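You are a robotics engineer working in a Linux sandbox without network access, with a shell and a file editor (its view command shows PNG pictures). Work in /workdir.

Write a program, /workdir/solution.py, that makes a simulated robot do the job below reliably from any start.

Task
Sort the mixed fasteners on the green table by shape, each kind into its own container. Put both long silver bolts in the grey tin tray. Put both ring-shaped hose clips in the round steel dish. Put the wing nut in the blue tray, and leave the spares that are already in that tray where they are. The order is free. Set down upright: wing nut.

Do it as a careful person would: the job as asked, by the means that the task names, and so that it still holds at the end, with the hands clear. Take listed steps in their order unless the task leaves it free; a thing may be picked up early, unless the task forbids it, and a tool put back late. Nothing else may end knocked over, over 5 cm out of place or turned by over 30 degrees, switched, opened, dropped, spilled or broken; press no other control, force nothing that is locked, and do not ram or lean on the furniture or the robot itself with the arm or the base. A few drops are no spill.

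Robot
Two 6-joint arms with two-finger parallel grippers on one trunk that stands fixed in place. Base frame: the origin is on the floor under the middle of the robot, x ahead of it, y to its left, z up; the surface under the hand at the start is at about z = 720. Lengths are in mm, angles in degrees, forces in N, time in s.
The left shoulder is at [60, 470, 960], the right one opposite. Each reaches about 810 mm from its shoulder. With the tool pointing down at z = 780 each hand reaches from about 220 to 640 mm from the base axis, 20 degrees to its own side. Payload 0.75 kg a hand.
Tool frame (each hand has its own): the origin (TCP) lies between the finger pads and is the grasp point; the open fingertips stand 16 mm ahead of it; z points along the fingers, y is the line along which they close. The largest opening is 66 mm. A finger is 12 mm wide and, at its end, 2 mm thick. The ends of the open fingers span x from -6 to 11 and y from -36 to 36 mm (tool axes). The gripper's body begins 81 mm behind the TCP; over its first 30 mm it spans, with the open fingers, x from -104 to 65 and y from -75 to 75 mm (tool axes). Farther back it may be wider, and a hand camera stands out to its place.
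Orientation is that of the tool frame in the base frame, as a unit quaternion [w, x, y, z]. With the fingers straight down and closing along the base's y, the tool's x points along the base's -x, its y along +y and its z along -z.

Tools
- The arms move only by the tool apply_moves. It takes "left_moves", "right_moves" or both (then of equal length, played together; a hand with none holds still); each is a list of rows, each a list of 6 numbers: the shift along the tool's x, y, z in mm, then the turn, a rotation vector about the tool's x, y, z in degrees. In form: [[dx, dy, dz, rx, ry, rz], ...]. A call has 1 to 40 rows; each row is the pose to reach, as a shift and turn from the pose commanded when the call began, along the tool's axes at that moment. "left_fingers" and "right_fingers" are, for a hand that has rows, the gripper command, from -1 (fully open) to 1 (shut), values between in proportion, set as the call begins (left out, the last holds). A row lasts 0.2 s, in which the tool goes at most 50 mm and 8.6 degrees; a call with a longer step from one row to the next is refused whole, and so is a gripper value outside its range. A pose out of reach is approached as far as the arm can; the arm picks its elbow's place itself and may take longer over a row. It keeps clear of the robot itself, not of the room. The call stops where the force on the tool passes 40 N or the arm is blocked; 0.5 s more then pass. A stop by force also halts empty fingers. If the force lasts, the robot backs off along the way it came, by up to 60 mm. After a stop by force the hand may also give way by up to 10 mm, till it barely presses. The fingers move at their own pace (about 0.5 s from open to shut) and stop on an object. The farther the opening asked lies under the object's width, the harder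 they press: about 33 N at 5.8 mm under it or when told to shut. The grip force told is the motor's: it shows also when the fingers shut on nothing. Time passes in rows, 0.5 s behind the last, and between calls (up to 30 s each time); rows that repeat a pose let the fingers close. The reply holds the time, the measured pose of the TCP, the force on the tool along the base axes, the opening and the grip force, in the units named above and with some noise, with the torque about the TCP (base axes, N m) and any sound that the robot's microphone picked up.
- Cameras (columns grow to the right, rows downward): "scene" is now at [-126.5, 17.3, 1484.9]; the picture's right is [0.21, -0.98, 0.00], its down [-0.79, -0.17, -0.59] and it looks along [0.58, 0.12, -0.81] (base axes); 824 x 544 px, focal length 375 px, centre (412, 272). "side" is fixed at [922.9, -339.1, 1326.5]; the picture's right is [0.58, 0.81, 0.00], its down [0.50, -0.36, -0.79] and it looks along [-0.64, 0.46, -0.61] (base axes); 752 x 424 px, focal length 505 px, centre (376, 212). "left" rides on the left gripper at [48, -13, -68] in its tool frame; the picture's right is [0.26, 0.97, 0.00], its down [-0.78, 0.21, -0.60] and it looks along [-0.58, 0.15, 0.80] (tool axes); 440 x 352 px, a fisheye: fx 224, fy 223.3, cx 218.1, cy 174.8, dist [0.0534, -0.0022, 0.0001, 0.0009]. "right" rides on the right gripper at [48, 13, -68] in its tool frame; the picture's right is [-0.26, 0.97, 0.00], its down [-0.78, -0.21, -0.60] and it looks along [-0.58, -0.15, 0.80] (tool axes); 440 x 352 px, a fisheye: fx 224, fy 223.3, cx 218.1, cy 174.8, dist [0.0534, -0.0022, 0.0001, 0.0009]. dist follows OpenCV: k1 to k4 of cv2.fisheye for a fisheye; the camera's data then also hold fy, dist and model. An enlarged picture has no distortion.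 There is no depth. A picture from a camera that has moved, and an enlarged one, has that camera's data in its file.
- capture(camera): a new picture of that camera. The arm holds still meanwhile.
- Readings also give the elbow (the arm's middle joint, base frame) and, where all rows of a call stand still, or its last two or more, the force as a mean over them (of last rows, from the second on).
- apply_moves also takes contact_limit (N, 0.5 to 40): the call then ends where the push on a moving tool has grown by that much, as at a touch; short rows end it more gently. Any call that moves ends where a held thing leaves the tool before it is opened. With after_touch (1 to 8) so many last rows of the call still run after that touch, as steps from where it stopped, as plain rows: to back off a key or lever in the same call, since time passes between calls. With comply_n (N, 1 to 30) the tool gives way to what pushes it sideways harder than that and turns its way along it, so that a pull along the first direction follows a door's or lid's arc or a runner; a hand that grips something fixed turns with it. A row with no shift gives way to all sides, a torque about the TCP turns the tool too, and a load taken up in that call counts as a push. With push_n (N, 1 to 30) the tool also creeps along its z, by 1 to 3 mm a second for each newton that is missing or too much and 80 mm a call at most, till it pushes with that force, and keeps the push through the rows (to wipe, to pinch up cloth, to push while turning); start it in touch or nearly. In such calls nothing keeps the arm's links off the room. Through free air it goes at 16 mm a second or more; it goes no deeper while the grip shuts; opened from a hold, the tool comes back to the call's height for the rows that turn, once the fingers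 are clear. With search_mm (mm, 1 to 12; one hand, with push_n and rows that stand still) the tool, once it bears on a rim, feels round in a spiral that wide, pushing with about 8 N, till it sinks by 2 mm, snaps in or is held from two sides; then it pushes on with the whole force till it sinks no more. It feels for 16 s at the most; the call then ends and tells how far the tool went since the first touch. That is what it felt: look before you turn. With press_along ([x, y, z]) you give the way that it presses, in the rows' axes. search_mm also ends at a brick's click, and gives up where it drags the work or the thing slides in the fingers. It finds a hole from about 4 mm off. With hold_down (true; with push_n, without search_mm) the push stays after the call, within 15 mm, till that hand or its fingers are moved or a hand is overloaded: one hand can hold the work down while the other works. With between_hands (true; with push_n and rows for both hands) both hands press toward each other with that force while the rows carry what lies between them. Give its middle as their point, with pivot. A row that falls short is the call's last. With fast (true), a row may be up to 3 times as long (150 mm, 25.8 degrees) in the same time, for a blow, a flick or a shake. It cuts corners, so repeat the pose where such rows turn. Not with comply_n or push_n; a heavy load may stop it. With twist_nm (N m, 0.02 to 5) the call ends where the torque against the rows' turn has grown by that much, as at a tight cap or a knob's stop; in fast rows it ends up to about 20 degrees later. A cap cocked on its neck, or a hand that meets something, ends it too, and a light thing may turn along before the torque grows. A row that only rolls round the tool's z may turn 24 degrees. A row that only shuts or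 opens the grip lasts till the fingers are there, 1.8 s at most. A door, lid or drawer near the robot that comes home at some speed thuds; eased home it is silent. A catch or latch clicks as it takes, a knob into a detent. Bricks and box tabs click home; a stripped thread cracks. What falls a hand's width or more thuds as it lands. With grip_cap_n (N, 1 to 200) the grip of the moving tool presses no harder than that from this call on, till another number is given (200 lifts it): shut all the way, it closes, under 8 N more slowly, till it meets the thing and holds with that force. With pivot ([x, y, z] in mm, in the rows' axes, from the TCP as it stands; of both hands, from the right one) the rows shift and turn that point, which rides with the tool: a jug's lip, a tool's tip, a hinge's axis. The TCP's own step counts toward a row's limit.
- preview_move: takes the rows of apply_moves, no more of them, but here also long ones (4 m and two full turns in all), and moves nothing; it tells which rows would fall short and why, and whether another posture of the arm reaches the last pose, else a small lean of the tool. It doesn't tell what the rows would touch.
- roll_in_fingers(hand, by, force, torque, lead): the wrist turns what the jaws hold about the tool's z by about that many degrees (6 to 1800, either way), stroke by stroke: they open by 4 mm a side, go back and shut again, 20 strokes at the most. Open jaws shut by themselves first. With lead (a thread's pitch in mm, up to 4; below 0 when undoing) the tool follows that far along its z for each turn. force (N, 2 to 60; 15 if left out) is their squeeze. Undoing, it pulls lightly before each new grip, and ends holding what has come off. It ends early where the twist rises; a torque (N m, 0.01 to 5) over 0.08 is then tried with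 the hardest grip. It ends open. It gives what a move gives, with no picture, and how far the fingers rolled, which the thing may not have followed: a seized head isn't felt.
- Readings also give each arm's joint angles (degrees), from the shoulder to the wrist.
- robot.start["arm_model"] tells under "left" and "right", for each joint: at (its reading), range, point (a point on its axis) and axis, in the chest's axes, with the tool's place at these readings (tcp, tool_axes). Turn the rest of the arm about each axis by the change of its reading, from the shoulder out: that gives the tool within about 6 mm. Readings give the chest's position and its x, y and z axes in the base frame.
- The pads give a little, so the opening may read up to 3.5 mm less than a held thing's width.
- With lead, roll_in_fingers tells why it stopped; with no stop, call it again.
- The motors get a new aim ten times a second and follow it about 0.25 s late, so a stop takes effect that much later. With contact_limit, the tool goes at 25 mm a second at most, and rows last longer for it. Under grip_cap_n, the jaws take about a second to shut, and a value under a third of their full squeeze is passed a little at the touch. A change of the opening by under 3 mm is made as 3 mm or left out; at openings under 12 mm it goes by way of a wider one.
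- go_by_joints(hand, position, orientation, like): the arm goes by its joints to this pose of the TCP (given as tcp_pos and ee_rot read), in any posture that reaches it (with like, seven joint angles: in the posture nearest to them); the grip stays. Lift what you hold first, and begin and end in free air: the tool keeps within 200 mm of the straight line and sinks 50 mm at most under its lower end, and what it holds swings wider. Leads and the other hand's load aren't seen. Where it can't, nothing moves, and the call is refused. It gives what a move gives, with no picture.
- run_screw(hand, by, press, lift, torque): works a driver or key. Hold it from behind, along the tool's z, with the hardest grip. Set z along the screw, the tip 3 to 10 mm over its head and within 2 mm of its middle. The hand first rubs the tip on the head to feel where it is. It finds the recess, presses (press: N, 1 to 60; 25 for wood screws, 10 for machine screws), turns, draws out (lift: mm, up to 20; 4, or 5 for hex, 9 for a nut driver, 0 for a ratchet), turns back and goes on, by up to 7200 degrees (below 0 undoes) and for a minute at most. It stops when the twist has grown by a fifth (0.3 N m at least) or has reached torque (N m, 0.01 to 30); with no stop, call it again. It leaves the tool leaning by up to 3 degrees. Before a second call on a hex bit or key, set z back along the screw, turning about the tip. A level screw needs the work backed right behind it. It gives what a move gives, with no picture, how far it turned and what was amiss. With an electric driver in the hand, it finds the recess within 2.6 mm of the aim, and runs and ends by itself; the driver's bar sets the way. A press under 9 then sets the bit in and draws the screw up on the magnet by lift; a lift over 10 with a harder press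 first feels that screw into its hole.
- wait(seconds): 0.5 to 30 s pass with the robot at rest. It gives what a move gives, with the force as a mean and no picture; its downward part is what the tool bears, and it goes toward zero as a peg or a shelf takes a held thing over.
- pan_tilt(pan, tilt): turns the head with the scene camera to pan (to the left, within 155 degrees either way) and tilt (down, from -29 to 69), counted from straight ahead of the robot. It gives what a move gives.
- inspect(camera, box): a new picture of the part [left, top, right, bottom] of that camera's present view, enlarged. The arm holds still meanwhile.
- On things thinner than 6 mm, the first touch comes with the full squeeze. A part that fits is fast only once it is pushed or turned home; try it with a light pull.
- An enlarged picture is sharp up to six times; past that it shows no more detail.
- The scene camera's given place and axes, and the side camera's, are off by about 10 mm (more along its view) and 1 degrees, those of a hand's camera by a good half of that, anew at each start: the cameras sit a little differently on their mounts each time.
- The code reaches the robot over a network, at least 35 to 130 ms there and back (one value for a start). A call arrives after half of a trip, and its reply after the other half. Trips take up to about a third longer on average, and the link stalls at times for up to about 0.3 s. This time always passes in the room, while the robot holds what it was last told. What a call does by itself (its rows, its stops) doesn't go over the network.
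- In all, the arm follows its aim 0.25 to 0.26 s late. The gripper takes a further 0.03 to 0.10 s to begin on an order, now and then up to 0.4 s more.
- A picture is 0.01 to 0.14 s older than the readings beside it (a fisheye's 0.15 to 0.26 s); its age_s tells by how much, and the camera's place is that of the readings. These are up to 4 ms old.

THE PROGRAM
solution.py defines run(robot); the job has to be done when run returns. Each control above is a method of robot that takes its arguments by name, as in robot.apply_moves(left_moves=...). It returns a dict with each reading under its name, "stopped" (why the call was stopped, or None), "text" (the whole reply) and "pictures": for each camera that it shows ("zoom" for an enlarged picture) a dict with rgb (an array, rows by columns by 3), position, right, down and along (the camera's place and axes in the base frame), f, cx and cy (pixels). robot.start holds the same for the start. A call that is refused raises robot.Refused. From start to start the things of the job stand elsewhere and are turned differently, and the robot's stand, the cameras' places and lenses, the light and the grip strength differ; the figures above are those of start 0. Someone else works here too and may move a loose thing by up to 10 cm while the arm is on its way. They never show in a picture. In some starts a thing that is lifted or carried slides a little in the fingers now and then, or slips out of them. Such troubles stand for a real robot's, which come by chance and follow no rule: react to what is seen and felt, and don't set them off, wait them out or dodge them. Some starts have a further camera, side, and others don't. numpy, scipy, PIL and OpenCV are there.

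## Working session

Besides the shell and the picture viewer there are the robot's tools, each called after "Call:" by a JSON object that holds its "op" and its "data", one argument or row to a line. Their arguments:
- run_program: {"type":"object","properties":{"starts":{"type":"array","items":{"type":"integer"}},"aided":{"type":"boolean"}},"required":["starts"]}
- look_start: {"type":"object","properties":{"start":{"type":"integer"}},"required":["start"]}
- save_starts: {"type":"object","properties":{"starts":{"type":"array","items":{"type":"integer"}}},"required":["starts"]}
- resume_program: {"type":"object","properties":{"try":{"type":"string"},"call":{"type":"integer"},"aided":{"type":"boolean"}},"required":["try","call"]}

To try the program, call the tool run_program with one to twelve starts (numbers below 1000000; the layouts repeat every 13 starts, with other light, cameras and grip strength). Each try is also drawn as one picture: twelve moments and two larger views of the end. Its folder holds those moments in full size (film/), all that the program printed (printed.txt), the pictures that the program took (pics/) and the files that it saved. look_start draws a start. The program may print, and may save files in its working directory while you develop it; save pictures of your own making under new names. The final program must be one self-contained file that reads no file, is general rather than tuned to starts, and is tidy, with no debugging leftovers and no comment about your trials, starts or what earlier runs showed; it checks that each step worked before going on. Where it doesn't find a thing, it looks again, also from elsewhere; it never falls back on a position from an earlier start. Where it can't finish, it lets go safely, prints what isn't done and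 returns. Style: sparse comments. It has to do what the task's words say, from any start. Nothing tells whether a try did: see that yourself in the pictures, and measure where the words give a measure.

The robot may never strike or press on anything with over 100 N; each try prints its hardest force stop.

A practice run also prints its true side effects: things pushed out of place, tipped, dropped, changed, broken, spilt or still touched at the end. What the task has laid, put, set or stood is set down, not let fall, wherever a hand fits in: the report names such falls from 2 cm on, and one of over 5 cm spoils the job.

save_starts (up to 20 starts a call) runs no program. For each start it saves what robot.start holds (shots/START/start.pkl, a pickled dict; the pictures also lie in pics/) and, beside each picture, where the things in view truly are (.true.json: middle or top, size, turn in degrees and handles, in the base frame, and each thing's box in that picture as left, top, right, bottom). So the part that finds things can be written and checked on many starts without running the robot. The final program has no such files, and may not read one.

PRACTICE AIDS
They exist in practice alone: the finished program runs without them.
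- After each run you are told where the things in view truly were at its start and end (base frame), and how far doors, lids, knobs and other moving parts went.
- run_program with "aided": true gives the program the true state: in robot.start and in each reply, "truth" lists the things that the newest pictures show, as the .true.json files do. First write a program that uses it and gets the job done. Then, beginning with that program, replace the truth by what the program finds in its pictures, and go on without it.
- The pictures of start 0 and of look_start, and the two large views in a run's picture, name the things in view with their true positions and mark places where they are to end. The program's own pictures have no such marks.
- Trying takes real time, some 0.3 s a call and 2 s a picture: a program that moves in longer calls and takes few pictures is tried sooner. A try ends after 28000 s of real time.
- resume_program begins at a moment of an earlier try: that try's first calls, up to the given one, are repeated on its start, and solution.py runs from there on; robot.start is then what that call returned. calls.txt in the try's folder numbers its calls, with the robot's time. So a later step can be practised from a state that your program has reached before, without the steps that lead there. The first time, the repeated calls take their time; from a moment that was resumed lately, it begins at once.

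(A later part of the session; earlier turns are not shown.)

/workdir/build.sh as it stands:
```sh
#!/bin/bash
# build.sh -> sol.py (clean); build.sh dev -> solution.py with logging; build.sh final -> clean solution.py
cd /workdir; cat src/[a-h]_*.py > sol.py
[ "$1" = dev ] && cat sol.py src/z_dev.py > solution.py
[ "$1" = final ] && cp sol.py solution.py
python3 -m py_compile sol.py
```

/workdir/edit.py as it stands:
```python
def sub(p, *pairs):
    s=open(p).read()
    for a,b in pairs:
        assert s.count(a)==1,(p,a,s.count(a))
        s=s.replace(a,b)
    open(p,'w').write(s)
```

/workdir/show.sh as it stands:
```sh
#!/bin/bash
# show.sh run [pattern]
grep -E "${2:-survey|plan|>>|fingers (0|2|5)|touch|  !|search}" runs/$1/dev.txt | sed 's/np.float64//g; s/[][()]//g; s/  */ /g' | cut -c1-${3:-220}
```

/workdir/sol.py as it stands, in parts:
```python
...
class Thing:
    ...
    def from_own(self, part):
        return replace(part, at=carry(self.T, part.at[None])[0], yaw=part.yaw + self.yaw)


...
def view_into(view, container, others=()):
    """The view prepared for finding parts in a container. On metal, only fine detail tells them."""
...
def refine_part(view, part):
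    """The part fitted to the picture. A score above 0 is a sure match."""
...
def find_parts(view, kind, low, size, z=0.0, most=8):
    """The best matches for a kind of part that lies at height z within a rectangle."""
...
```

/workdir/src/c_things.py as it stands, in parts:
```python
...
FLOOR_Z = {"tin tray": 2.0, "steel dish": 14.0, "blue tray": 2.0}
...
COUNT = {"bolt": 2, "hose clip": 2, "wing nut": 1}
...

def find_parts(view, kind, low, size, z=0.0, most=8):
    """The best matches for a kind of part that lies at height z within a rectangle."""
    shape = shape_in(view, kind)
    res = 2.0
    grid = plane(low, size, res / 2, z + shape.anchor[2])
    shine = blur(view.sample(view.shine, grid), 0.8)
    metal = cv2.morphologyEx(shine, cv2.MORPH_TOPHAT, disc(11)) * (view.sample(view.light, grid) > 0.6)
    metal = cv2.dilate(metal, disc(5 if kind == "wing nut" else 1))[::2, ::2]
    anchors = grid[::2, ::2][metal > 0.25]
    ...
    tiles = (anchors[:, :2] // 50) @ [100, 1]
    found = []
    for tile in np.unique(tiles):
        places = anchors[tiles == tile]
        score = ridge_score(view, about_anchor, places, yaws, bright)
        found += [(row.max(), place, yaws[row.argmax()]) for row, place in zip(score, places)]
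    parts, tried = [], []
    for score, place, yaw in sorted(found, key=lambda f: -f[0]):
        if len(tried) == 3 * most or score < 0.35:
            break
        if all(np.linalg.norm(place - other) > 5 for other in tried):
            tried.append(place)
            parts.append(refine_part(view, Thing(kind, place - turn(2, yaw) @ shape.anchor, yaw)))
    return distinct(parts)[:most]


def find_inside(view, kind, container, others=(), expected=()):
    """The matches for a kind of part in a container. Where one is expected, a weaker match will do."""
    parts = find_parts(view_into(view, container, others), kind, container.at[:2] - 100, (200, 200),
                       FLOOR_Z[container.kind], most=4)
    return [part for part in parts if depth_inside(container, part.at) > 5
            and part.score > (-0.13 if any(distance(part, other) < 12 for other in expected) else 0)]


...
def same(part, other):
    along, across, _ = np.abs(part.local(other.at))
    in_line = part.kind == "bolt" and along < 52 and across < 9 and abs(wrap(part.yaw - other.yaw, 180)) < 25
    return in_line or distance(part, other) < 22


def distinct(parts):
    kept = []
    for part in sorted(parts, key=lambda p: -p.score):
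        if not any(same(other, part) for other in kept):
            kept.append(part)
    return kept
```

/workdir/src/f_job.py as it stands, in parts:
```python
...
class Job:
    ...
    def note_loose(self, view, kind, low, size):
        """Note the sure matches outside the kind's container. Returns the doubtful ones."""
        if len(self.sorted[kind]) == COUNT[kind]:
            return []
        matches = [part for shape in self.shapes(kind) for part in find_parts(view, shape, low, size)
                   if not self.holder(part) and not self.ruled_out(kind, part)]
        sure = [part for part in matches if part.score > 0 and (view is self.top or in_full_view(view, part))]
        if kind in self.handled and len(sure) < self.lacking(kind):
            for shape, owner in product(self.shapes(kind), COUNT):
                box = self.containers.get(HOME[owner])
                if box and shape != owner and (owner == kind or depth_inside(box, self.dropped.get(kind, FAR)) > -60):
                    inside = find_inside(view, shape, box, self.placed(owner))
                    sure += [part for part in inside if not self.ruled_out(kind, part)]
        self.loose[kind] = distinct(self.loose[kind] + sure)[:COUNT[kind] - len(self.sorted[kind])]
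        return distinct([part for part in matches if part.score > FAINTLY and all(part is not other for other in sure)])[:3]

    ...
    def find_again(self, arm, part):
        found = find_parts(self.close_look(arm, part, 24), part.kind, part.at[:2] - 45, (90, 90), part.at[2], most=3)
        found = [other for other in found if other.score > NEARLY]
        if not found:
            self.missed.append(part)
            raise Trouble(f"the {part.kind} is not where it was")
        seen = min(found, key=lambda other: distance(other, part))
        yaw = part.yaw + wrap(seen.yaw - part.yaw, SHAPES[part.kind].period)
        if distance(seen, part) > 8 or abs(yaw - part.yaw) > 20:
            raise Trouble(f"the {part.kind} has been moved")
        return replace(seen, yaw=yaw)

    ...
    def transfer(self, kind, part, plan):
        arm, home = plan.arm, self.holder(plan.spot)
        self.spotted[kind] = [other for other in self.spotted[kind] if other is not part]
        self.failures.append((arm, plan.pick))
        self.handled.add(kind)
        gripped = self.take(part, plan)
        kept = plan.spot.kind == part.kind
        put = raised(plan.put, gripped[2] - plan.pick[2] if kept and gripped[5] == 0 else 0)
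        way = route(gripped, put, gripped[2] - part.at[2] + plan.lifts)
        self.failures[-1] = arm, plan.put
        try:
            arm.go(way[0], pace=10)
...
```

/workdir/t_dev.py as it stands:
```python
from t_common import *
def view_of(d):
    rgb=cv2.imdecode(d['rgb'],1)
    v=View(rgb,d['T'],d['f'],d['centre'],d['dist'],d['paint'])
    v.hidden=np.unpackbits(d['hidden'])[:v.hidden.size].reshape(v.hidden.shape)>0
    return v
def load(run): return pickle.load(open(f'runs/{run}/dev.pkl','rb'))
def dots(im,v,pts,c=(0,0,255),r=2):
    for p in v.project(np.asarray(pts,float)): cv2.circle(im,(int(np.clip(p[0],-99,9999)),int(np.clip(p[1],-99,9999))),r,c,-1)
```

Call:
{"op": "run_program", "data": {
  "starts": [125,126,127,128],
  "aided": true
}}

```text
start 125: the program ran to its end; ended at 332 s after 291 calls; force stops 0; side effects: none; picture: runs/030_start125/film.png
truly, at the start (base frame, mm): bolt middle [319.0, -143.0, 729.0], turned 82.0 degrees; tin scrap tray middle [429.0, -202.0, 731.0], turned -177.0 degrees; bolt middle [420.0, -15.0, 729.0], turned 180.0 degrees; hose clip middle [338.0, 75.0, 726.0], turned -149.0 degrees; steel parts dish middle [398.0, 229.0, 741.0], turned -108.0 degrees; hose clip middle [423.0, 41.0, 726.0], turned 91.0 degrees; wing nut middle [246.0, 25.0, 730.0], turned -30.0 degrees; blue spares tray middle [597.0, 52.0, 731.0], turned 94.0 degrees; spark plug middle [532.0, -118.0, 728.0], turned 160.0 degrees; clear glass fuse middle [515.0, -240.0, 723.0], turned 110.0 degrees; blown glass fuse middle [545.0, -200.0, 723.0], turned 55.0 degrees; copper wire reel middle [603.0, -97.0, 744.0], turned 100.0 degrees; blue spare coil middle [573.0, -5.0, 733.0], turned 102.0 degrees; insulating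 tape middle [595.0, -215.0, 729.0], turned 90.0 degrees; yellow spare coil middle [569.0, 48.0, 733.0], turned 88.0 degrees; black test probe middle [575.0, 335.0, 725.0], turned -180.0 degrees
truly, at the end (base frame, mm): bolt middle [405.0, -203.0, 731.0], turned 68.0 degrees; tin scrap tray middle [429.0, -202.0, 731.0], turned -177.0 degrees; bolt middle [447.0, -201.0, 731.0], turned -152.0 degrees; hose clip middle [421.0, 229.0, 740.0], turned -141.0 degrees; steel parts dish middle [398.0, 229.0, 741.0], turned -108.0 degrees; hose clip middle [375.0, 208.0, 740.0], turned 127.0 degrees; wing nut middle [566.0, 106.0, 732.0], turned -162.0 degrees; blue spares tray middle [597.0, 52.0, 731.0], turned 94.0 degrees; multimeter dial middle [568.0, 435.0, 751.0], turned to -0.0 degrees (shut -48.0, open 48.0); pliers middle [532.0, -368.0, 728.0], turned 102.0 degrees; pink multimeter middle [565.0, 435.0, 738.0], turned 90.0 degrees; black test probe middle [575.0, 335.0, 725.0], turned -180.0 degrees; clear glass fuse middle [515.0, -240.0, 723.0], turned 110.0 degrees; red test probe middle [575.0, 540.0, 725.0], turned 180.0 degrees
truly, parts that move: multimeter dial turns from -48 (shut) to 48 (open) degrees: -0 at the start, -0 to -0 on the way, -0 at the end
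All parts are in their containers.

start 126: the program ran to its end; ended at 281 s after 251 calls; force stops 0; side effects: none; picture: runs/030_start126/film.png
truly, at the start (base frame, mm): bolt middle [330.0, -25.0, 729.0], turned -177.0 degrees; tin scrap tray middle [388.0, -162.0, 731.0], turned -75.0 degrees; bolt middle [506.0, -51.0, 729.0], turned 95.0 degrees; hose clip middle [373.0, 123.0, 726.0], turned 0.0 degrees; steel parts dish middle [428.0, 287.0, 741.0], turned -1.0 degrees; hose clip middle [483.0, 127.0, 726.0], turned 130.0 degrees; wing nut middle [266.0, 157.0, 730.0], turned -11.0 degrees; blue spares tray middle [650.0, 173.0, 731.0], turned -77.0 degrees; spark plug middle [582.0, -68.0, 728.0], turned 160.0 degrees; clear glass fuse middle [565.0, -190.0, 723.0], turned 110.0 degrees; blown glass fuse middle [595.0, -150.0, 723.0], turned 55.0 degrees; copper wire reel middle [653.0, -47.0, 744.0], turned 100.0 degrees; spare fibre washer middle [602.0, 224.0, 722.0], turned -90.0 degrees; insulating tape middle [645.0, -165.0, 729.0], turned 90.0 degrees; multimeter dial middle [618.0, 485.0, 751.0], turned to -0.0 degrees (shut -48.0, open 48.0); black test probe middle [625.0, 385.0, 725.0], turned -180.0 degrees
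truly, at the end (base frame, mm): bolt middle [391.0, -189.0, 731.0], turned -141.0 degrees; tin scrap tray middle [388.0, -162.0, 731.0], turned -75.0 degrees; bolt middle [382.0, -134.0, 731.0], turned 47.0 degrees; hose clip middle [412.0, 321.0, 740.0], turned 70.0 degrees; steel parts dish middle [392.0, 343.0, 741.0], turned 3.0 degrees; hose clip middle [375.0, 361.0, 740.0], turned 101.0 degrees; wing nut middle [628.0, 221.0, 732.0], turned -151.0 degrees; blue spares tray middle [650.0, 173.0, 731.0], turned -78.0 degrees; multimeter dial middle [618.0, 485.0, 751.0], turned to -0.0 degrees (shut -48.0, open 48.0); pliers middle [582.0, -318.0, 728.0], turned 102.0 degrees; pink multimeter middle [615.0, 485.0, 738.0], turned 90.0 degrees; black test probe middle [625.0, 385.0, 725.0], turned -180.0 degrees
truly, parts that move: multimeter dial turns from -48 (shut) to 48 (open) degrees: -0 at the start, -0 to -0 on the way, -0 at the end
All parts are in their containers.

start 127: the program ran to its end; ended at 681 s after 533 calls; force stops 0; side effects: hose clip tipped; picture: runs/030_start127/film.png
truly, at the start (base frame, mm): bolt middle [229.0, -95.0, 729.0], turned 70.0 degrees; tin scrap tray middle [355.0, -216.0, 731.0], turned -125.0 degrees; bolt middle [433.0, -75.0, 729.0], turned -77.0 degrees; hose clip middle [383.0, 167.0, 726.0], turned -105.0 degrees; steel parts dish middle [378.0, 296.0, 741.0], turned 77.0 degrees; hose clip middle [290.0, 39.0, 726.0], turned -173.0 degrees; wing nut middle [259.0, 123.0, 730.0], turned -13.0 degrees; blue spares tray middle [628.0, 78.0, 731.0], turned -139.0 degrees; spare fibre washer middle [406.0, 26.0, 720.0], turned 20.0 degrees; black test probe middle [575.0,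 335.0, 725.0], turned -180.0 degrees; spare fibre washer middle [614.0, 107.0, 722.0], turned -146.0 degrees; multimeter dial middle [568.0, 435.0, 751.0], turned to -0.0 degrees (shut -48.0, open 48.0); pink multimeter middle [565.0, 435.0, 738.0], turned 90.0 degrees; yellow spare coil middle [648.0, 58.0, 733.0], turned -145.0 degrees; spark plug middle [532.0, -118.0, 728.0], turned 160.0 degrees; blue spare coil middle [688.0, 93.0, 733.0], turned -131.0 degrees
truly, at the end (base frame, mm): bolt middle [378.0, -202.0, 731.0], turned 92.0 degrees; tin scrap tray middle [355.0, -216.0, 731.0], turned -125.0 degrees; bolt middle [347.0, -239.0, 731.0], turned -62.0 degrees; hose clip middle [345.0, 294.0, 739.0], turned 47.0 degrees; steel parts dish middle [378.0, 296.0, 741.0], turned 77.0 degrees; hose clip middle [403.0, 296.0, 740.0], turned -144.0 degrees; wing nut middle [595.0, 59.0, 732.0], turned 138.0 degrees; blue spares tray middle [628.0, 78.0, 731.0], turned -139.0 degrees; pliers middle [532.0, -368.0, 728.0], turned 102.0 degrees; multimeter dial middle [568.0, 435.0, 751.0], turned to -0.0 degrees (shut -48.0, open 48.0); pink multimeter middle [565.0, 435.0, 738.0], turned 90.0 degrees; clear glass fuse middle [515.0, -240.0, 723.0], turned 110.0 degrees; red test probe middle [575.0, 540.0, 725.0], turned 180.0 degrees; black test probe middle [575.0, 335.0, 725.0], turned -180.0 degrees; top left parts cabinet drawer middle [524.0, 811.0, 968.0], slid to 0.0 (shut 0.0, open 125.0); solder reel middle [600.0, -280.0, 733.0], turned 120.0 degrees
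truly, parts that move: multimeter dial turns from -48 (shut) to 48 (open) degrees: -0 at the start, -0 to -0 on the way, -0 at the end; top left parts cabinet drawer slides from 0 (shut) to 125 (open) mm: 0 at the start, 0 to 0 on the way, 0 at the end
All parts are in their containers.

start 128: the program ran to its end; ended at 305 s after 260 calls; force stops 0; side effects: hose clip tipped; picture: runs/030_start128/film.png
truly, at the start (base frame, mm): bolt middle [271.0, -87.0, 729.0], turned -179.0 degrees; tin scrap tray middle [433.0, -146.0, 731.0], turned 40.0 degrees; bolt middle [454.0, 44.0, 729.0], turned 15.0 degrees; hose clip middle [293.0, 91.0, 726.0], turned 153.0 degrees; steel parts dish middle [448.0, 303.0, 741.0], turned -171.0 degrees; hose clip middle [428.0, 100.0, 726.0], turned 96.0 degrees; wing nut middle [395.0, 191.0, 730.0], turned -29.0 degrees; blue spares tray middle [662.0, 150.0, 731.0], turned 176.0 degrees; spark plug middle [582.0, -68.0, 728.0], turned 160.0 degrees; clear glass fuse middle [565.0, -190.0, 723.0], turned 110.0 degrees; blown glass fuse middle [595.0, -150.0, 723.0], turned 55.0 degrees; black test probe middle [625.0, 385.0, 725.0], turned -180.0 degrees; multimeter dial middle [618.0, 485.0, 751.0], turned to -0.0 degrees (shut -48.0, open 48.0); pink multimeter middle [615.0, 485.0, 738.0], turned 90.0 degrees; copper wire reel middle [653.0, -47.0, 744.0], turned 100.0 degrees; yellow spare coil middle [663.0, 122.0, 733.0], turned 170.0 degrees
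truly, at the end (base frame, mm): bolt middle [413.0, -160.0, 731.0], turned 157.0 degrees; tin scrap tray middle [433.0, -146.0, 731.0], turned 40.0 degrees; bolt middle [452.0, -126.0, 731.0], turned 86.0 degrees; hose clip middle [473.0, 287.0, 739.0], turned -156.0 degrees; steel parts dish middle [448.0, 303.0, 741.0], turned -171.0 degrees; hose clip middle [436.0, 318.0, 740.0], turned 101.0 degrees; wing nut middle [622.0, 163.0, 732.0], turned -32.0 degrees; blue spares tray middle [663.0, 150.0, 731.0], turned 176.0 degrees; multimeter dial middle [618.0, 485.0, 751.0], turned to -0.0 degrees (shut -48.0, open 48.0); pink multimeter middle [615.0, 485.0, 738.0], turned 90.0 degrees; pliers middle [582.0, -318.0, 728.0], turned 102.0 degrees; black test probe middle [625.0, 385.0, 725.0], turned -180.0 degrees
truly, parts that move: multimeter dial turns from -48 (shut) to 48 (open) degrees: -0 at the start, -0 to -0 on the way, -0 at the end
the wing nut is not where it was
All parts are in their containers.
```

```bash
cd /workdir && for s in 125 126 127 128; do echo "== $s"; ./show.sh 030_start$s "spot|exp|push|survey|truth|>>|search" 200 | head -22; done
```

```text
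== 125
survey 24 t20 'bolt', 433., -3., 0.22, 'bolt', 333., -133., 0.18, 'hose', 428., 54., 0.19, 'hose', 351., 82., 0.11, 'wing', 257., 35., 0.23 in 444., -188., 405., 241., 607., 68.
 truth 338., 75., 726., -149.0, 0, 423., 41., 726., 91.0, 0
spot 470. 120. 23. 30. 58. 0. 54.183608925776724
exp the way is out of reach
survey 89 t95 'bolt', 435., -3., 0.22, 'bolt', 333., -133., 0.18, 'hose', 428., 54., 0.23, 'hose', 350., 79., 0.13, 'wing', 257., 35., 0.23 in 444., -188., 405., 241., 607., 68.
 truth 337., 72., 726., -148.0, 0, 423., 41., 726., 91.0, 0
survey 132 t146 'bolt', 435., -3., 0.22, 'bolt', 333., -133., 0.18, 'hose', 428., 54., 0.2, 'wing', 257., 35., 0.21 in 'hose', 425., 237., 0.41 444., -188., 405., 241., 607., 68.
 truth 421., 229., 740., -141.0, 0, 423., 41., 726., 91.0, 0
survey 174 t194 'bolt', 434., -3., 0.22, 'hose', 428., 54., 0.22, 'wing', 257., 35., 0.23 in 'bolt', 415., -189., 0.31, 'hose', 429., 237., 0.41 444., -188., 405., 241., 607., 68.
 truth 421., 229., 740., -141.0, 0, 423., 41., 726., 91.0, 0
survey 215 t242 'hose', 428., 54., 0.18, 'wing', 257., 35., 0.23 in 'bolt', 414., -189., 0.23, 'bolt', 463., -190., 0.18, 'hose', 430., 237., 0.44 444., -188., 405., 241., 607., 68.
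 truth 421., 229., 740., -141.0, 0, 423., 41., 726., 91.0, 0
survey 255 t289 'wing', 257., 35., 0.22 in 'bolt', 414., -189., 0.22, 'bolt', 461., -184., 0.17, 'hose', 378., 216., 0.4, 'hose', 429., 237., 0.38 444., -188., 405., 241., 607., 68.
 truth 421., 229., 740., -141.0, 0, 375., 208., 740., 127.0, 0
survey 291 t331 in 'bolt', 413., -188., 0.22, 'bolt', 466., -182., 0.18, 'hose', 377., 216., 0.38, 'hose', 424., 236., 0.37, 'wing', 574., 120., 0.22 444., -188., 405., 241., 607., 68.
 truth 421., 229., 740., -141.0, 0, 375., 208., 740., 127.0, 0
 searched in 'bolt', 413., -188., 0.22, 'bolt', 466., -182., 0.18, 'hose', 377., 216., 0.38, 'hose', 424., 236., 0.37, 'wing', 574., 120., 0.22
>> All parts are in their containers.
== 126
survey 24 t20 'bolt', 506., -51., 0.22, 'bolt', 334., -24., 0.2, 'hose', 480., 125., 0.24, 'hose', 374., 129., 0.16, 'wing', 267., 157., 0.24 in 390., -160., 429., 288., 651., 175.
 truth 373., 123., 726., 0.0, 0, 483., 127., 726., 130.0, 0
spot 420. 170. 23. 60. 58. 0. 63.64717330449996
survey 63 t72 'bolt', 506., -50., 0.22, 'bolt', 334., -24., 0.2, 'hose', 480., 125., 0.23, 'wing', 267., 157., 0.24 in 390., -160., 391., 343., 651., 175.
 truth 424., 170., 745., 150.0, 88, 483., 127., 726., 130.0, 0
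survey 105 t118 'bolt', 506., -49., 0.22, 'hose', 480., 125., 0.23, 'wing', 267., 157., 0.24 in 'bolt', 390., -187., 0.32 390., -160., 392., 343., 651., 175.
 truth 424., 170., 745., 150.0, 88, 483., 127., 726., 130.0, 0
survey 144 t164 'bolt', 506., -50., 0.22, 'wing', 267., 157., 0.24 in 'bolt', 390., -187., 0.31, 'hose', 369., 359., 0.48 390., -160., 392., 343., 651., 175.
 truth 424., 170., 745., 150.0, 88, 375., 361., 740., 101.0, 0
survey 178 t201 'wing', 267., 157., 0.24 in 'bolt', 392., -187., 0.28, 'bolt', 377., -134., 0.17, 'hose', 369., 359., 0.48 390., -160., 392., 343., 651., 175.
 truth 424., 170., 745., 150.0, 88, 375., 361., 740., 101.0, 0
survey 214 t242 'hose', 464., 199., 0.27 in 'bolt', 390., -186., 0.3, 'bolt', 383., -125., 0.16, 'hose', 369., 359., 0.47, 'wing', 626., 221., 0.23 391., -160., 392., 343., 651., 175.
 truth 468., 195., 726., 59.0, 0, 375., 361., 740., 101.0, 0
survey 251 t281 in 'bolt', 391., -186., 0.29, 'bolt', 383., -125., 0.18, 'hose', 369., 359., 0.47, 'hose', 406., 321., 0.46, 'wing', 626., 221., 0.23 391., -160., 392., 343., 651., 175.
 truth 412., 321., 740., 70.0, 0, 375., 361., 740., 101.0, 0
 searched in 'bolt', 391., -186., 0.29, 'bolt', 383., -125., 0.18, 'hose', 369., 359., 0.47, 'hose', 406., 321., 0.46, 'wing', 626., 221., 0.23
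>> All parts are in their containers.
== 127
survey 24 t20 'bolt', 448., -89., 0.2, 'hose', 305., 22., 0.34, 'hose', 402., 153., 0.06, 'wing', 273., 110., 0.24 in 369., -229., 393., 283., 644., 64.
 truth 383., 167., 726., -105.0, 0, 290., 39., 726., -173.0, 0
spot 450. 170. 23. 60. 58. 0. 54.76158163383421
survey 69 t76 'bolt', 448., -89., 0.2, 'hose', 305., 22., 0.34, 'wing', 273., 110., 0.23 in 369., -229., 393., 283., 644., 64.
 truth 438., 182., 744., -30.0, 92, 290., 39., 726., -173.0, 0
survey 112 t126 'bolt', 448., -89., 0.2, 'wing', 273., 110., 0.24 in 'hose', 419., 277., 0.38 369., -230., 394., 283., 644., 64.
 truth 438., 182., 744., -30.0, 92, 403., 296., 740., -144.0, 0
survey 151 t169 'wing', 273., 110., 0.23 in 'bolt', 361., -256., 0.29, 'hose', 418., 278., 0.39 369., -230., 394., 283., 644., 64.
 truth 438., 182., 744., -30.0, 92, 403., 296., 740., -144.0, 0
survey 188 t212 in 'bolt', 361., -255., 0.31, 'hose', 419., 277., 0.38, 'wing', 610., 45., 0.07 369., -230., 394., 283., 644., 64.
 truth 438., 182., 744., -30.0, 92, 403., 296., 740., -144.0, 0
 searched 'bolt', 243., -107., 0.18 in 'bolt', 361., -255., 0.31, 'hose', 417., 283., 0.54, 'wing', 610., 45., 0.07
survey 346 t431 in 'bolt', 361., -255., 0.31, 'bolt', 387., -212., 0.25, 'hose', 419., 278., 0.4, 'wing', 610., 45., 0.08 369., -230., 394., 283., 644., 64.
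 truth 438., 182., 744., -30.0, 92, 403., 296., 740., -144.0, 0
 searched in 'bolt', 361., -255., 0.31, 'bolt', 387., -212., 0.25, 'hose', 418., 282., 0.53, 'wing', 610., 45., 0.08
 push stray part 460.3 171.8 0. left 1 480. 206. 9. -30. 0. 0. 454. 161. 9. -30. 0. 0.
survey 490 t631 'hose', 426., 121., 0.29 in 'bolt', 360., -255., 0.34, 'bolt', 387., -211., 0.24, 'hose', 419., 277., 0.38, 'wing', 610., 45., 0.06 369., -229., 394., 283., 644., 64.
 truth 414., 138., 725., -29.0, 175, 403., 296., 740., -144.0, 0
survey 533 t680 in 'bolt', 361., -255., 0.32, 'bolt', 387., -212., 0.22, 'hose', 419., 278., 0.37, 'hose', 362., 277., 0.36, 'wing', 610., 45., 0.07 369., -229., 394., 283., 644., 64.
 truth 345., 294., 739., 47.0, 175, 403., 296., 740., -144.0, 0
 searched in 'bolt', 361., -255., 0.32, 'bolt', 387., -212., 0.22, 'hose', 419., 278., 0.37, 'hose', 362., 277., 0.36, 'wing', 610., 45., 0.07
>> All parts are in their containers.
== 128
survey 24 t20 'bolt', 268., -89., 0.21, 'bolt', 451., 45., 0.14, 'hose', 286., 85., 0.43, 'hose', 418., 99., 0.43, 'wing', 389., 190., 0.27 in 430., -146., 442., 303., 658., 152.
 truth 293., 91., 726., 153.0, 0, 428., 100., 726., 96.0, 0
spot 450. 180. 23. 30. 58. 0. 61.672770760926866
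exp the left arm did not get there: stopped in row 18 left hand: the held thing left the tool
survey 47 t56 'bolt', 268., -89., 0.21, 'bolt', 451., 45., 0.14, 'hose', 418., 99., 0.43 in 430., -146., 442., 303., 658., 152.
 truth 408., 186., 728., 158.0, 166, 428., 100., 726., 96.0, 0
survey 88 t103 'bolt', 268., -89., 0.21, 'bolt', 451., 45., 0.14 in 'hose', 423., 315., 0.39 430., -146., 442., 302., 658., 152.
 truth 408., 186., 728., 158.0, 166, 436., 318., 740., 101.0, 0
survey 129 t149 'bolt', 451., 45., 0.13 in 'bolt', 397., -156., 0.16, 'hose', 422., 314., 0.37 430., -146., 442., 302., 658., 152.
 truth 408., 186., 728., 158.0, 166, 436., 318., 740., 101.0, 0
survey 165 t190 in 'bolt', 443., -121., 0.17, 'bolt', 398., -156., 0.16, 'hose', 423., 315., 0.37 430., -146., 442., 302., 658., 152.
 truth 408., 186., 728., 158.0, 166, 436., 318., 740., 101.0, 0
 searched 'hose', 407., 188., 0.06, 'wing', 390., 191., 0.22 in 'bolt', 443., -121., 0.17, 'bolt', 398., -156., 0.16, 'hose', 423., 315., 0.37
survey 206 t237 'wing', 392., 195., 0.25 in 'bolt', 443., -121., 0.16, 'bolt', 398., -155., 0.13, 'hose', 424., 315., 0.39 430., -146., 442., 302., 658., 152.
 truth 473., 287., 739., -156.0, 175, 436., 318., 740., 101.0, 0
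survey 241 t279 'wing', 390., 191., 0.22 in 'bolt', 443., -121., 0.16, 'bolt', 398., -156., 0.15, 'hose', 424., 315., 0.39, 'wing', 616., 164., -0.0 430., -146., 442., 302., 658., 152.
 truth 473., 287., 739., -156.0, 175, 436., 318., 740., 101.0, 0
>> the wing nut is not where it was; looking again
survey 253 t292 in 'bolt', 444., -121., 0.15, 'bolt', 398., -156., 0.15, 'hose', 424., 315., 0.38, 'wing', 616., 164., -0.0 430., -146., 442., 302., 658., 152.
 truth 473., 287., 739., -156.0, 175, 436., 318., 740., 101.0, 0
 searched in 'bolt', 444., -121., 0.15, 'bolt', 398., -156., 0.15, 'hose', 427., 317., 0.5, 'hose', 464., 291., 0.34, 'wing', 616., 164., -0.0
>> All parts are in their containers.
```

```bash
cd /workdir && cat t_tops.py; python3 t_tops.py 030_start128 440 300 100 && python3 - <<'E'
from t_dev import *
T=[e for e in load('030_start128') if e[0]=='top']
e=T[-1]; v=view_of(e[1]); home=Thing(**e[2]['steel dish'])
print([home.from_own(Thing(**p)).at for p in e[4] if p['kind']=='hose clip'])
for p in find_parts(view_into(v,home),'hose clip',home.at[:2]-100,(200,200),14,most=4): print(p)
E
```

```text
from t_dev import *
# t_tops.py run x y half [indices]: crops of the surveys
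run=sys.argv[1]; c=np.array([float(a) for a in sys.argv[2:4]]); h=float(sys.argv[4])
T=[e for e in load(run) if e[0]=='top']; idx=[int(a) for a in sys.argv[5:]] or range(len(T))
ims=[]
for i in idx:
    v=view_of(T[i][1]); g=plane(c-h,(2*h,2*h),2*h/330,5)
    ims.append(np.clip(v.sample(v.rgb,g),0,255).astype(np.uint8)[::-1,::-1,::-1])
mont(ims,'v/tops.png',4)
[array([421.9, 312. ,  14. ]), array([468.4, 294.7,  14. ])]
Thing(kind='hose clip', at=array([424. , 314.9,  14. ]), yaw=np.float64(4.364530238190696), score=0.38313390318418494)
```

View /workdir/v/tops.png

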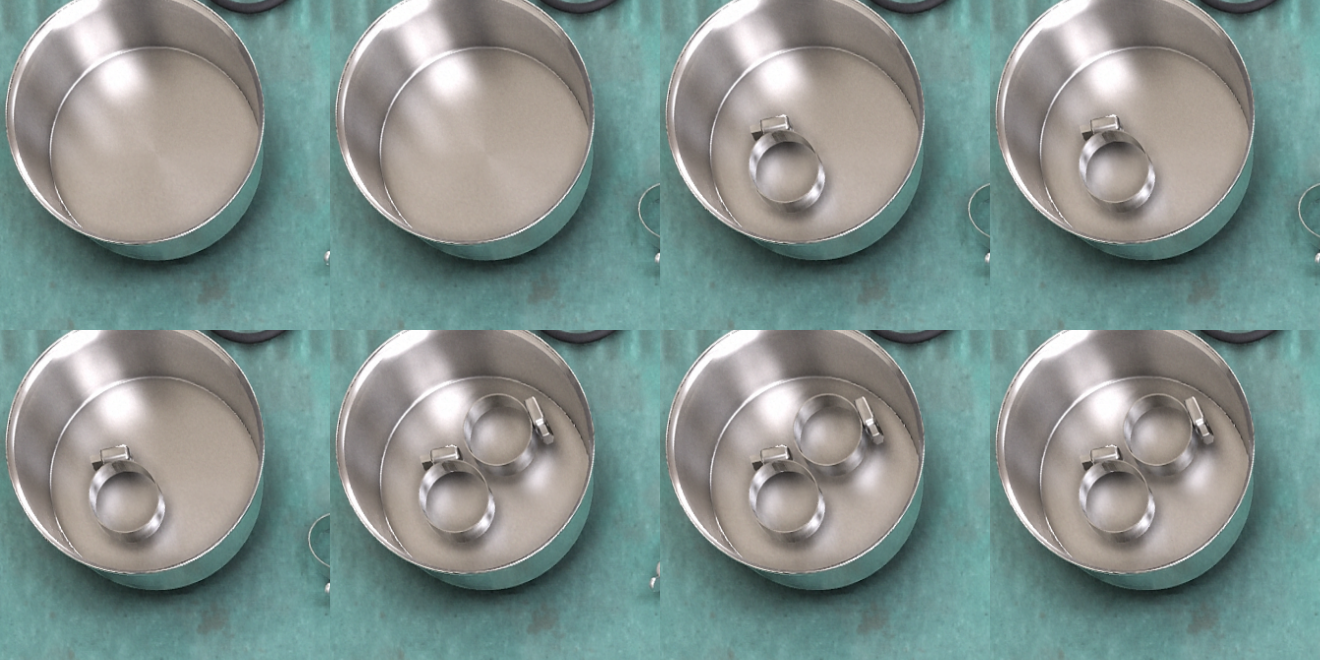

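```bash
cd /workdir && python3 - <<'E'
from t_dev import *
T=[e for e in load('030_start128') if e[0]=='top']
e=T[-1]; v=view_of(e[1]); home=Thing(**e[2]['steel dish'])
w=view_into(v,home)
for most in (4,8,16):
  t=time.time(); print(most,[(p.at.round(),round(p.yaw),round(p.score,2)) for p in find_parts(w,'hose clip',home.at[:2]-100,(200,200),14,most=most)],time.time()-t)
for p in e[4]:
    if p['kind']=='hose clip': print(refine_part(w,home.from_own(Thing(**p))))
E
```

```text
4 [(array([424., 315.,  14.]), 4, 0.38)] 0.23388195037841797
8 [(array([424., 315.,  14.]), 4, 0.38), (array([463., 286.,  14.]), 143, 0.27)] 0.2590291500091553
16 [(array([424., 315.,  14.]), 4, 0.38), (array([463., 286.,  14.]), 143, 0.27)] 0.3253335952758789
Thing(kind='hose clip', at=array([424.3, 314.1,  14. ]), yaw=np.float64(48.41023481407632), score=0.31401860155190653)
Thing(kind='hose clip', at=array([462.9, 289.7,  14. ]), yaw=np.float64(-61.36884039650619), score=0.19934189968676408)
```

```bash
cd /workdir && cat t_marg.py; cat > /tmp/e3.py <<'E'
import sys; sys.path.insert(0,'/workdir')
from edit import sub
sub('src/c_things.py',
('def find_parts(view, kind, low, size, z=0.0, most=8):','def find_parts(view, kind, low, size, z=0.0):'),
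('len(tried) == 3 * most or','len(tried) == 40 or'),
('return distinct(parts)[:most]','return distinct(parts)'),
('''    parts = find_parts(view_into(view, container, others), kind, container.at[:2] - 100, (200, 200),
                       FLOOR_Z[container.kind], most=4)
''','''    view = view_into(view, container, others)
    parts = find_parts(view, kind, container.at[:2] - 100, (200, 200), FLOOR_Z[container.kind])
'''))
sub('src/f_job.py',
(', part.at[2], most=3)',', part.at[2])'),
('''        self.spotted[kind] = [other for other in self.spotted[kind] if other is not part]
''','''        self.spotted[kind] = [other for other in self.spotted[kind] if not same(part, other)]
'''),
('''        if len(self.sorted[kind]) == COUNT[kind]:
            return []
''','''        if len(self.sorted[kind]) == COUNT[kind]:
            self.loose[kind] = []
            return []
'''))
E
python3 /tmp/e3.py; ./build.sh; sed -i 's/,most=[0-9]*//' t_*.py
```

```text
from t_dev import *
from multiprocessing import Pool
def one(f):
    run=f.split('/')[1]
    try:
        e=next(e for e in load(run) if e[0]=='top'); v=view_of(e[1])
    except Exception: return None
    C=[Thing(**c) for c in e[2].values() if c]
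    out=[]
    for k in COUNT:
        ps=[p for p in find_parts(v,k,FIELD_LOW,FIELD_SIZE) if not any(depth_inside(c,p.at)>0 for c in C)]
        out.append([p.score for p in ps][:COUNT[k]+1]+[-1]*max(0,COUNT[k]+1-len(ps)))
    return run,out
fs={}
for f in sorted(glob.glob('runs/01[5-9]*/dev.pkl')+glob.glob('runs/0[2-9]*/dev.pkl')): fs[f.split('start')[1]]=f
with Pool(2) as P: R=[r for r in P.map(one,list(fs.values())) if r]
for i,k in enumerate(COUNT):
    S=np.array([r[1][i] for r in R]); print(k,len(S))
    print('  worst true',np.sort(S[:,-2])[:14].round(2).tolist()); print('  best false',np.sort(S[:,-1])[::-1][:10].round(2).tolist())
```

```bash
cd /workdir && time python3 t_marg.py 2>&1 | tail
```

```text
bolt 46
  worst true [-0.23, -0.2, -0.18, -0.17, -0.16, -0.15, -0.14, -0.14, -0.14, -0.13, -0.12, -0.12, -0.0, 0.04]
  best false [-0.09, -0.1, -0.1, -0.12, -0.12, -0.13, -0.13, -0.14, -0.14, -0.14]
hose clip 46
  worst true [-0.14, -0.01, -0.0, 0.07, 0.09, 0.1, 0.11, 0.11, 0.12, 0.14, 0.15, 0.15, 0.16, 0.16]
  best false [-0.22, -0.23, -0.24, -0.25, -0.25, -0.26, -0.26, -0.26, -0.27, -0.27]
wing nut 46
  worst true [-0.11, 0.06, 0.11, 0.11, 0.12, 0.14, 0.15, 0.16, 0.16, 0.16, 0.17, 0.17, 0.19, 0.19]
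  best false [-0.02, -0.07, -0.08, -0.08, -0.08, -0.1, -0.11, -0.12, -0.13, -0.14]
real	0m37.658s
user	1m9.555s
sys	0m1.401s
```

```bash
cd /workdir && ./build.sh dev
```

```text
(no output)
```

Call:
{"op": "run_program", "data": {
  "starts": [129,130,131,132,133,134],
  "aided": true
}}

```text
start 129: the program ran to its end; ended at 287 s after 241 calls; force stops 0; side effects: none; picture: runs/031_start129/film.png
truly, at the start (base frame, mm): bolt middle [322.0, -114.0, 729.0], turned -87.0 degrees; tin scrap tray middle [426.0, -183.0, 731.0], turned 101.0 degrees; bolt middle [400.0, -81.0, 729.0], turned -172.0 degrees; hose clip middle [293.0, 122.0, 726.0], turned -32.0 degrees; steel parts dish middle [382.0, 288.0, 741.0], turned -133.0 degrees; hose clip middle [376.0, 120.0, 726.0], turned 180.0 degrees; wing nut middle [420.0, 143.0, 730.0], turned -90.0 degrees; blue spares tray middle [651.0, 121.0, 731.0], turned 9.0 degrees; black test probe middle [625.0, 385.0, 725.0], turned -180.0 degrees; multimeter dial middle [618.0, 485.0, 751.0], turned to -0.0 degrees (shut -48.0, open 48.0); blue spare coil middle [591.0, 140.0, 733.0], turned 17.0 degrees; pink multimeter middle [615.0, 485.0, 738.0], turned 90.0 degrees; yellow spare coil middle [644.0, 150.0, 733.0], turned 4.0 degrees; spark plug middle [582.0, -68.0, 728.0], turned 160.0 degrees; spare fibre washer middle [602.0, 80.0, 722.0], turned 15.0 degrees; clear glass fuse middle [565.0, -190.0, 723.0], turned 110.0 degrees
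truly, at the end (base frame, mm): bolt middle [422.0, -156.0, 731.0], turned -143.0 degrees; tin scrap tray middle [426.0, -183.0, 731.0], turned 101.0 degrees; bolt middle [431.0, -203.0, 731.0], turned 158.0 degrees; hose clip middle [362.0, 280.0, 740.0], turned 46.0 degrees; steel parts dish middle [382.0, 288.0, 741.0], turned -133.0 degrees; hose clip middle [415.0, 290.0, 740.0], turned -56.0 degrees; wing nut middle [595.0, 100.0, 732.0], turned -31.0 degrees; blue spares tray middle [651.0, 121.0, 731.0], turned 9.0 degrees; multimeter dial middle [618.0, 485.0, 751.0], turned to -0.0 degrees (shut -48.0, open 48.0); pliers middle [582.0, -318.0, 728.0], turned 102.0 degrees; pink multimeter middle [615.0, 485.0, 738.0], turned 90.0 degrees; black test probe middle [625.0, 385.0, 725.0], turned -180.0 degrees
truly, parts that move: multimeter dial turns from -48 (shut) to 48 (open) degrees: -0 at the start, -0 to -0 on the way, -0 at the end
 stopped in row 5 (right hand): the held thing left the tool
All parts are in their containers.

start 130: the program ran to its end; ended at 285 s after 235 calls; force stops 0; side effects: none; picture: runs/031_start130/film.png
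truly, at the start (base frame, mm): bolt middle [330.0, 65.0, 729.0], turned -72.0 degrees; tin scrap tray middle [449.0, -108.0, 731.0], turned -15.0 degrees; bolt middle [470.0, 35.0, 729.0], turned -180.0 degrees; hose clip middle [304.0, 246.0, 726.0], turned -118.0 degrees; steel parts dish middle [433.0, 237.0, 741.0], turned 89.0 degrees; hose clip middle [460.0, 100.0, 726.0], turned 66.0 degrees; wing nut middle [265.0, 62.0, 730.0], turned -146.0 degrees; blue spares tray middle [624.0, 133.0, 731.0], turned -114.0 degrees; spark plug middle [582.0, -67.0, 728.0], turned 160.0 degrees; clear glass fuse middle [565.0, -190.0, 723.0], turned 110.0 degrees; blown glass fuse middle [595.0, -150.0, 723.0], turned 55.0 degrees; copper wire reel middle [653.0, -47.0, 744.0], turned 100.0 degrees; insulating tape middle [645.0, -165.0, 729.0], turned 90.0 degrees; solder reel middle [650.0, -230.0, 733.0], turned 120.0 degrees; multimeter dial middle [618.0, 485.0, 751.0], turned to -0.0 degrees (shut -48.0, open 48.0); spare fibre washer middle [589.0, 261.0, 720.0], turned -106.0 degrees
truly, at the end (base frame, mm): bolt middle [474.0, -115.0, 731.0], turned -131.0 degrees; tin scrap tray middle [449.0, -108.0, 731.0], turned -15.0 degrees; bolt middle [430.0, -102.0, 731.0], turned -153.0 degrees; hose clip middle [437.0, 215.0, 740.0], turned -119.0 degrees; steel parts dish middle [433.0, 237.0, 741.0], turned 89.0 degrees; hose clip middle [425.0, 261.0, 740.0], turned 103.0 degrees; wing nut middle [595.0, 114.0, 732.0], turned -28.0 degrees; blue spares tray middle [624.0, 133.0, 731.0], turned -114.0 degrees; pliers middle [582.0, -317.0, 728.0], turned 102.0 degrees; multimeter dial middle [618.0, 485.0, 751.0], turned to -0.0 degrees (shut -48.0, open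 48.0); pink multimeter middle [615.0, 485.0, 738.0], turned 90.0 degrees
truly, parts that move: multimeter dial turns from -48 (shut) to 48 (open) degrees: -0 at the start, -0 to -0 on the way, -0 at the end
the hose clip has been moved
All parts are in their containers.

start 131: the program ran to its end; ended at 276 s after 225 calls; force stops 0; side effects: none; picture: runs/031_start131/film.png
truly, at the start (base frame, mm): bolt middle [359.0, -246.0, 729.0], turned -166.0 degrees; tin scrap tray middle [463.0, -186.0, 731.0], turned -86.0 degrees; bolt middle [367.0, -151.0, 729.0], turned -76.0 degrees; hose clip middle [277.0, -7.0, 726.0], turned -46.0 degrees; steel parts dish middle [346.0, 198.0, 741.0], turned 170.0 degrees; hose clip middle [354.0, 40.0, 726.0], turned -84.0 degrees; wing nut middle [406.0, -30.0, 730.0], turned -117.0 degrees; blue spares tray middle [605.0, 27.0, 731.0], turned -86.0 degrees; clear glass fuse middle [565.0, -290.0, 723.0], turned 110.0 degrees; spark plug middle [582.0, -168.0, 728.0], turned 160.0 degrees; blown glass fuse middle [595.0, -250.0, 723.0], turned 55.0 degrees; insulating tape middle [645.0, -265.0, 729.0], turned 90.0 degrees; solder reel middle [650.0, -330.0, 733.0], turned 120.0 degrees; pliers middle [582.0, -418.0, 728.0], turned 102.0 degrees; copper wire reel middle [653.0, -147.0, 744.0], turned 100.0 degrees; spare fibre washer middle [569.0, 79.0, 722.0], turned -81.0 degrees
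truly, at the end (base frame, mm): bolt middle [461.0, -158.0, 731.0], turned -172.0 degrees; tin scrap tray middle [463.0, -186.0, 731.0], turned -86.0 degrees; bolt middle [462.0, -208.0, 731.0], turned -142.0 degrees; hose clip middle [341.0, 223.0, 740.0], turned -4.0 degrees; steel parts dish middle [346.0, 198.0, 741.0], turned 170.0 degrees; hose clip middle [346.0, 174.0, 740.0], turned -120.0 degrees; wing nut middle [598.0, 72.0, 732.0], turned -31.0 degrees; blue spares tray middle [605.0, 27.0, 731.0], turned -86.0 degrees; pliers middle [582.0, -418.0, 728.0], turned 102.0 degrees; multimeter dial middle [618.0, 385.0, 751.0], turned to -0.0 degrees (shut -48.0, open 48.0); clear glass fuse middle [565.0, -290.0, 723.0], turned 110.0 degrees; pink multimeter middle [615.0, 385.0, 738.0], turned 90.0 degrees; top left parts cabinet drawer middle [574.0, 761.0, 968.0], slid to 0.0 (shut 0.0, open 125.0); second left parts cabinet drawer middle [574.0, 761.0, 895.0], slid to 0.0 (shut 0.0, open 125.0); red test probe middle [625.0, 490.0, 725.0], turned 180.0 degrees; blown glass fuse middle [595.0, -250.0, 723.0], turned 55.0 degrees
truly, parts that move: multimeter dial turns from -48 (shut) to 48 (open) degrees: -0 at the start, -0 to -0 on the way, -0 at the end; top left parts cabinet drawer slides from 0 (shut) to 125 (open) mm: 0 at the start, 0 to 0 on the way, 0 at the end; second left parts cabinet drawer slides from 0 (shut) to 125 (open) mm: 0 at the start, 0 to 0 on the way, 0 at the end
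All parts are in their containers.

start 132: the program ran to its end; ended at 260 s after 232 calls; force stops 0; side effects: none; picture: runs/031_start132/film.png
truly, at the start (base frame, mm): bolt middle [273.0, 27.0, 729.0], turned -110.0 degrees; tin scrap tray middle [388.0, -118.0, 731.0], turned -164.0 degrees; bolt middle [490.0, 24.0, 729.0], turned -7.0 degrees; hose clip middle [353.0, 278.0, 726.0], turned 75.0 degrees; steel parts dish middle [526.0, 259.0, 744.0], turned -7.0 degrees; hose clip middle [429.0, 141.0, 726.0], turned 91.0 degrees; wing nut middle [324.0, 36.0, 730.0], turned -179.0 degrees; blue spares tray middle [595.0, 80.0, 731.0], turned 90.0 degrees; black test probe middle [625.0, 385.0, 725.0], turned -180.0 degrees; yellow spare coil middle [567.0, 79.0, 733.0], turned 84.0 degrees; multimeter dial middle [618.0, 485.0, 751.0], turned to -0.0 degrees (shut -48.0, open 48.0); pink multimeter middle [615.0, 485.0, 738.0], turned 90.0 degrees; blue spare coil middle [567.0, 25.0, 733.0], turned 98.0 degrees; spark plug middle [582.0, -67.0, 728.0], turned 160.0 degrees; spare fibre washer middle [626.0, 71.0, 722.0], turned 83.0 degrees; clear glass fuse middle [565.0, -190.0, 723.0], turned 110.0 degrees
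truly, at the end (base frame, mm): bolt middle [364.0, -129.0, 731.0], turned -101.0 degrees; tin scrap tray middle [388.0, -118.0, 731.0], turned -164.0 degrees; bolt middle [416.0, -105.0, 731.0], turned -61.0 degrees; hose clip middle [517.0, 283.0, 742.0], turned 77.0 degrees; steel parts dish middle [524.0, 260.0, 744.0], turned -3.0 degrees; hose clip middle [545.0, 233.0, 745.0], turned 61.0 degrees; wing nut middle [581.0, 125.0, 732.0], turned 160.0 degrees; blue spares tray middle [595.0, 80.0, 731.0], turned 90.0 degrees; multimeter dial middle [618.0, 485.0, 751.0], turned to -0.0 degrees (shut -48.0, open 48.0); pink multimeter middle [615.0, 485.0, 738.0], turned 90.0 degrees; pliers middle [582.0, -317.0, 728.0], turned 102.0 degrees; black test probe middle [625.0, 385.0, 725.0], turned -180.0 degrees; clear glass fuse middle [565.0, -190.0, 723.0], turned 110.0 degrees
truly, parts that move: multimeter dial turns from -48 (shut) to 48 (open) degrees: -0 at the start, -0 to -0 on the way, -0 at the end
All parts are in their containers.

start 133: the program ran to its end; ended at 277 s after 229 calls; force stops 0; side effects: none; picture: runs/031_start133/film.png
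truly, at the start (base frame, mm): bolt middle [268.0, -183.0, 729.0], turned -136.0 degrees; tin scrap tray middle [429.0, -291.0, 731.0], turned 92.0 degrees; bolt middle [397.0, -50.0, 729.0], turned -20.0 degrees; hose clip middle [300.0, 161.0, 726.0], turned 141.0 degrees; steel parts dish middle [435.0, 169.0, 741.0], turned 167.0 degrees; hose clip middle [280.0, 1.0, 726.0], turned 13.0 degrees; wing nut middle [234.0, -110.0, 730.0], turned -5.0 degrees; blue spares tray middle [601.0, -17.0, 731.0], turned 11.0 degrees; spark plug middle [532.0, -168.0, 728.0], turned 160.0 degrees; clear glass fuse middle [515.0, -290.0, 723.0], turned 110.0 degrees; blown glass fuse middle [545.0, -250.0, 723.0], turned 55.0 degrees; copper wire reel middle [603.0, -147.0, 744.0], turned 100.0 degrees; spare fibre washer middle [554.0, -60.0, 722.0], turned 16.0 degrees; insulating tape middle [595.0, -265.0, 729.0], turned 90.0 degrees; blue spare coil middle [541.0, 0.0, 733.0], turned 19.0 degrees; spare fibre washer middle [598.0, -49.0, 722.0], turned 4.0 degrees
truly, at the end (base frame, mm): bolt middle [426.0, -264.0, 731.0], turned -151.0 degrees; tin scrap tray middle [429.0, -291.0, 731.0], turned 92.0 degrees; bolt middle [434.0, -307.0, 731.0], turned 39.0 degrees; hose clip middle [470.0, 159.0, 740.0], turned -140.0 degrees; steel parts dish middle [435.0, 169.0, 741.0], turned 166.0 degrees; hose clip middle [418.0, 165.0, 740.0], turned 45.0 degrees; wing nut middle [566.0, -32.0, 732.0], turned -150.0 degrees; blue spares tray middle [601.0, -17.0, 731.0], turned 11.0 degrees; pliers middle [532.0, -418.0, 728.0], turned 102.0 degrees; multimeter dial middle [568.0, 385.0, 751.0], turned to -0.0 degrees (shut -48.0, open 48.0); clear glass fuse middle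 [515.0, -290.0, 723.0], turned 110.0 degrees; pink multimeter middle [565.0, 385.0, 738.0], turned 90.0 degrees; top left parts cabinet drawer middle [524.0, 761.0, 968.0], slid to 0.0 (shut 0.0, open 125.0); second left parts cabinet drawer middle [524.0, 761.0, 895.0], slid to 0.0 (shut 0.0, open 125.0); red test probe middle [575.0, 490.0, 725.0], turned 180.0 degrees; blown glass fuse middle [545.0, -250.0, 723.0], turned 55.0 degrees
truly, parts that move: multimeter dial turns from -48 (shut) to 48 (open) degrees: -0 at the start, -0 to -0 on the way, -0 at the end; top left parts cabinet drawer slides from 0 (shut) to 125 (open) mm: 0 at the start, 0 to 0 on the way, 0 at the end; second left parts cabinet drawer slides from 0 (shut) to 125 (open) mm: 0 at the start, 0 to 0 on the way, 0 at the end
All parts are in their containers.

start 134: the program ran to its end; ended at 282 s after 238 calls; force stops 0; side effects: none; picture: runs/031_start134/film.png
truly, at the start (base frame, mm): bolt middle [230.0, -33.0, 729.0], turned 87.0 degrees; tin scrap tray middle [354.0, -166.0, 731.0], turned 76.0 degrees; bolt middle [398.0, -45.0, 729.0], turned 129.0 degrees; hose clip middle [300.0, 168.0, 726.0], turned -100.0 degrees; steel parts dish middle [359.0, 308.0, 741.0], turned -65.0 degrees; hose clip middle [391.0, 49.0, 726.0], turned -52.0 degrees; wing nut middle [451.0, 113.0, 730.0], turned -85.0 degrees; blue spares tray middle [592.0, 82.0, 731.0], turned 10.0 degrees; spark plug middle [532.0, -68.0, 728.0], turned 160.0 degrees; clear glass fuse middle [515.0, -190.0, 723.0], turned 110.0 degrees; blown glass fuse middle [545.0, -150.0, 723.0], turned 55.0 degrees; spare fibre washer middle [544.0, 40.0, 722.0], turned 15.0 degrees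; blue spare coil middle [532.0, 100.0, 733.0], turned 18.0 degrees; black test probe middle [575.0, 385.0, 725.0], turned -180.0 degrees; multimeter dial middle [568.0, 485.0, 751.0], turned to -0.0 degrees (shut -48.0, open 48.0); copper wire reel middle [603.0, -47.0, 744.0], turned 100.0 degrees
truly, at the end (base frame, mm): bolt middle [365.0, -147.0, 731.0], turned 32.0 degrees; tin scrap tray middle [354.0, -166.0, 731.0], turned 76.0 degrees; bolt middle [351.0, -189.0, 731.0], turned 19.0 degrees; hose clip middle [372.0, 284.0, 740.0], turned -96.0 degrees; steel parts dish middle [359.0, 308.0, 741.0], turned -65.0 degrees; hose clip middle [351.0, 331.0, 740.0], turned -130.0 degrees; wing nut middle [627.0, 64.0, 732.0], turned -40.0 degrees; blue spares tray middle [592.0, 82.0, 731.0], turned 10.0 degrees; multimeter dial middle [568.0, 485.0, 751.0], turned to -0.0 degrees (shut -48.0, open 48.0); pliers middle [532.0, -318.0, 728.0], turned 102.0 degrees; pink multimeter middle [565.0, 485.0, 738.0], turned 90.0 degrees; black test probe middle [575.0, 385.0, 725.0], turned -180.0 degrees; clear glass fuse middle [515.0, -190.0, 723.0], turned 110.0 degrees; red test probe middle [575.0, 590.0, 725.0], turned 180.0 degrees; solder reel middle [600.0, -230.0, 733.0], turned 120.0 degrees
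truly, parts that move: multimeter dial turns from -48 (shut) to 48 (open) degrees: -0 at the start, -0 to -0 on the way, -0 at the end
All parts are in their containers.
```

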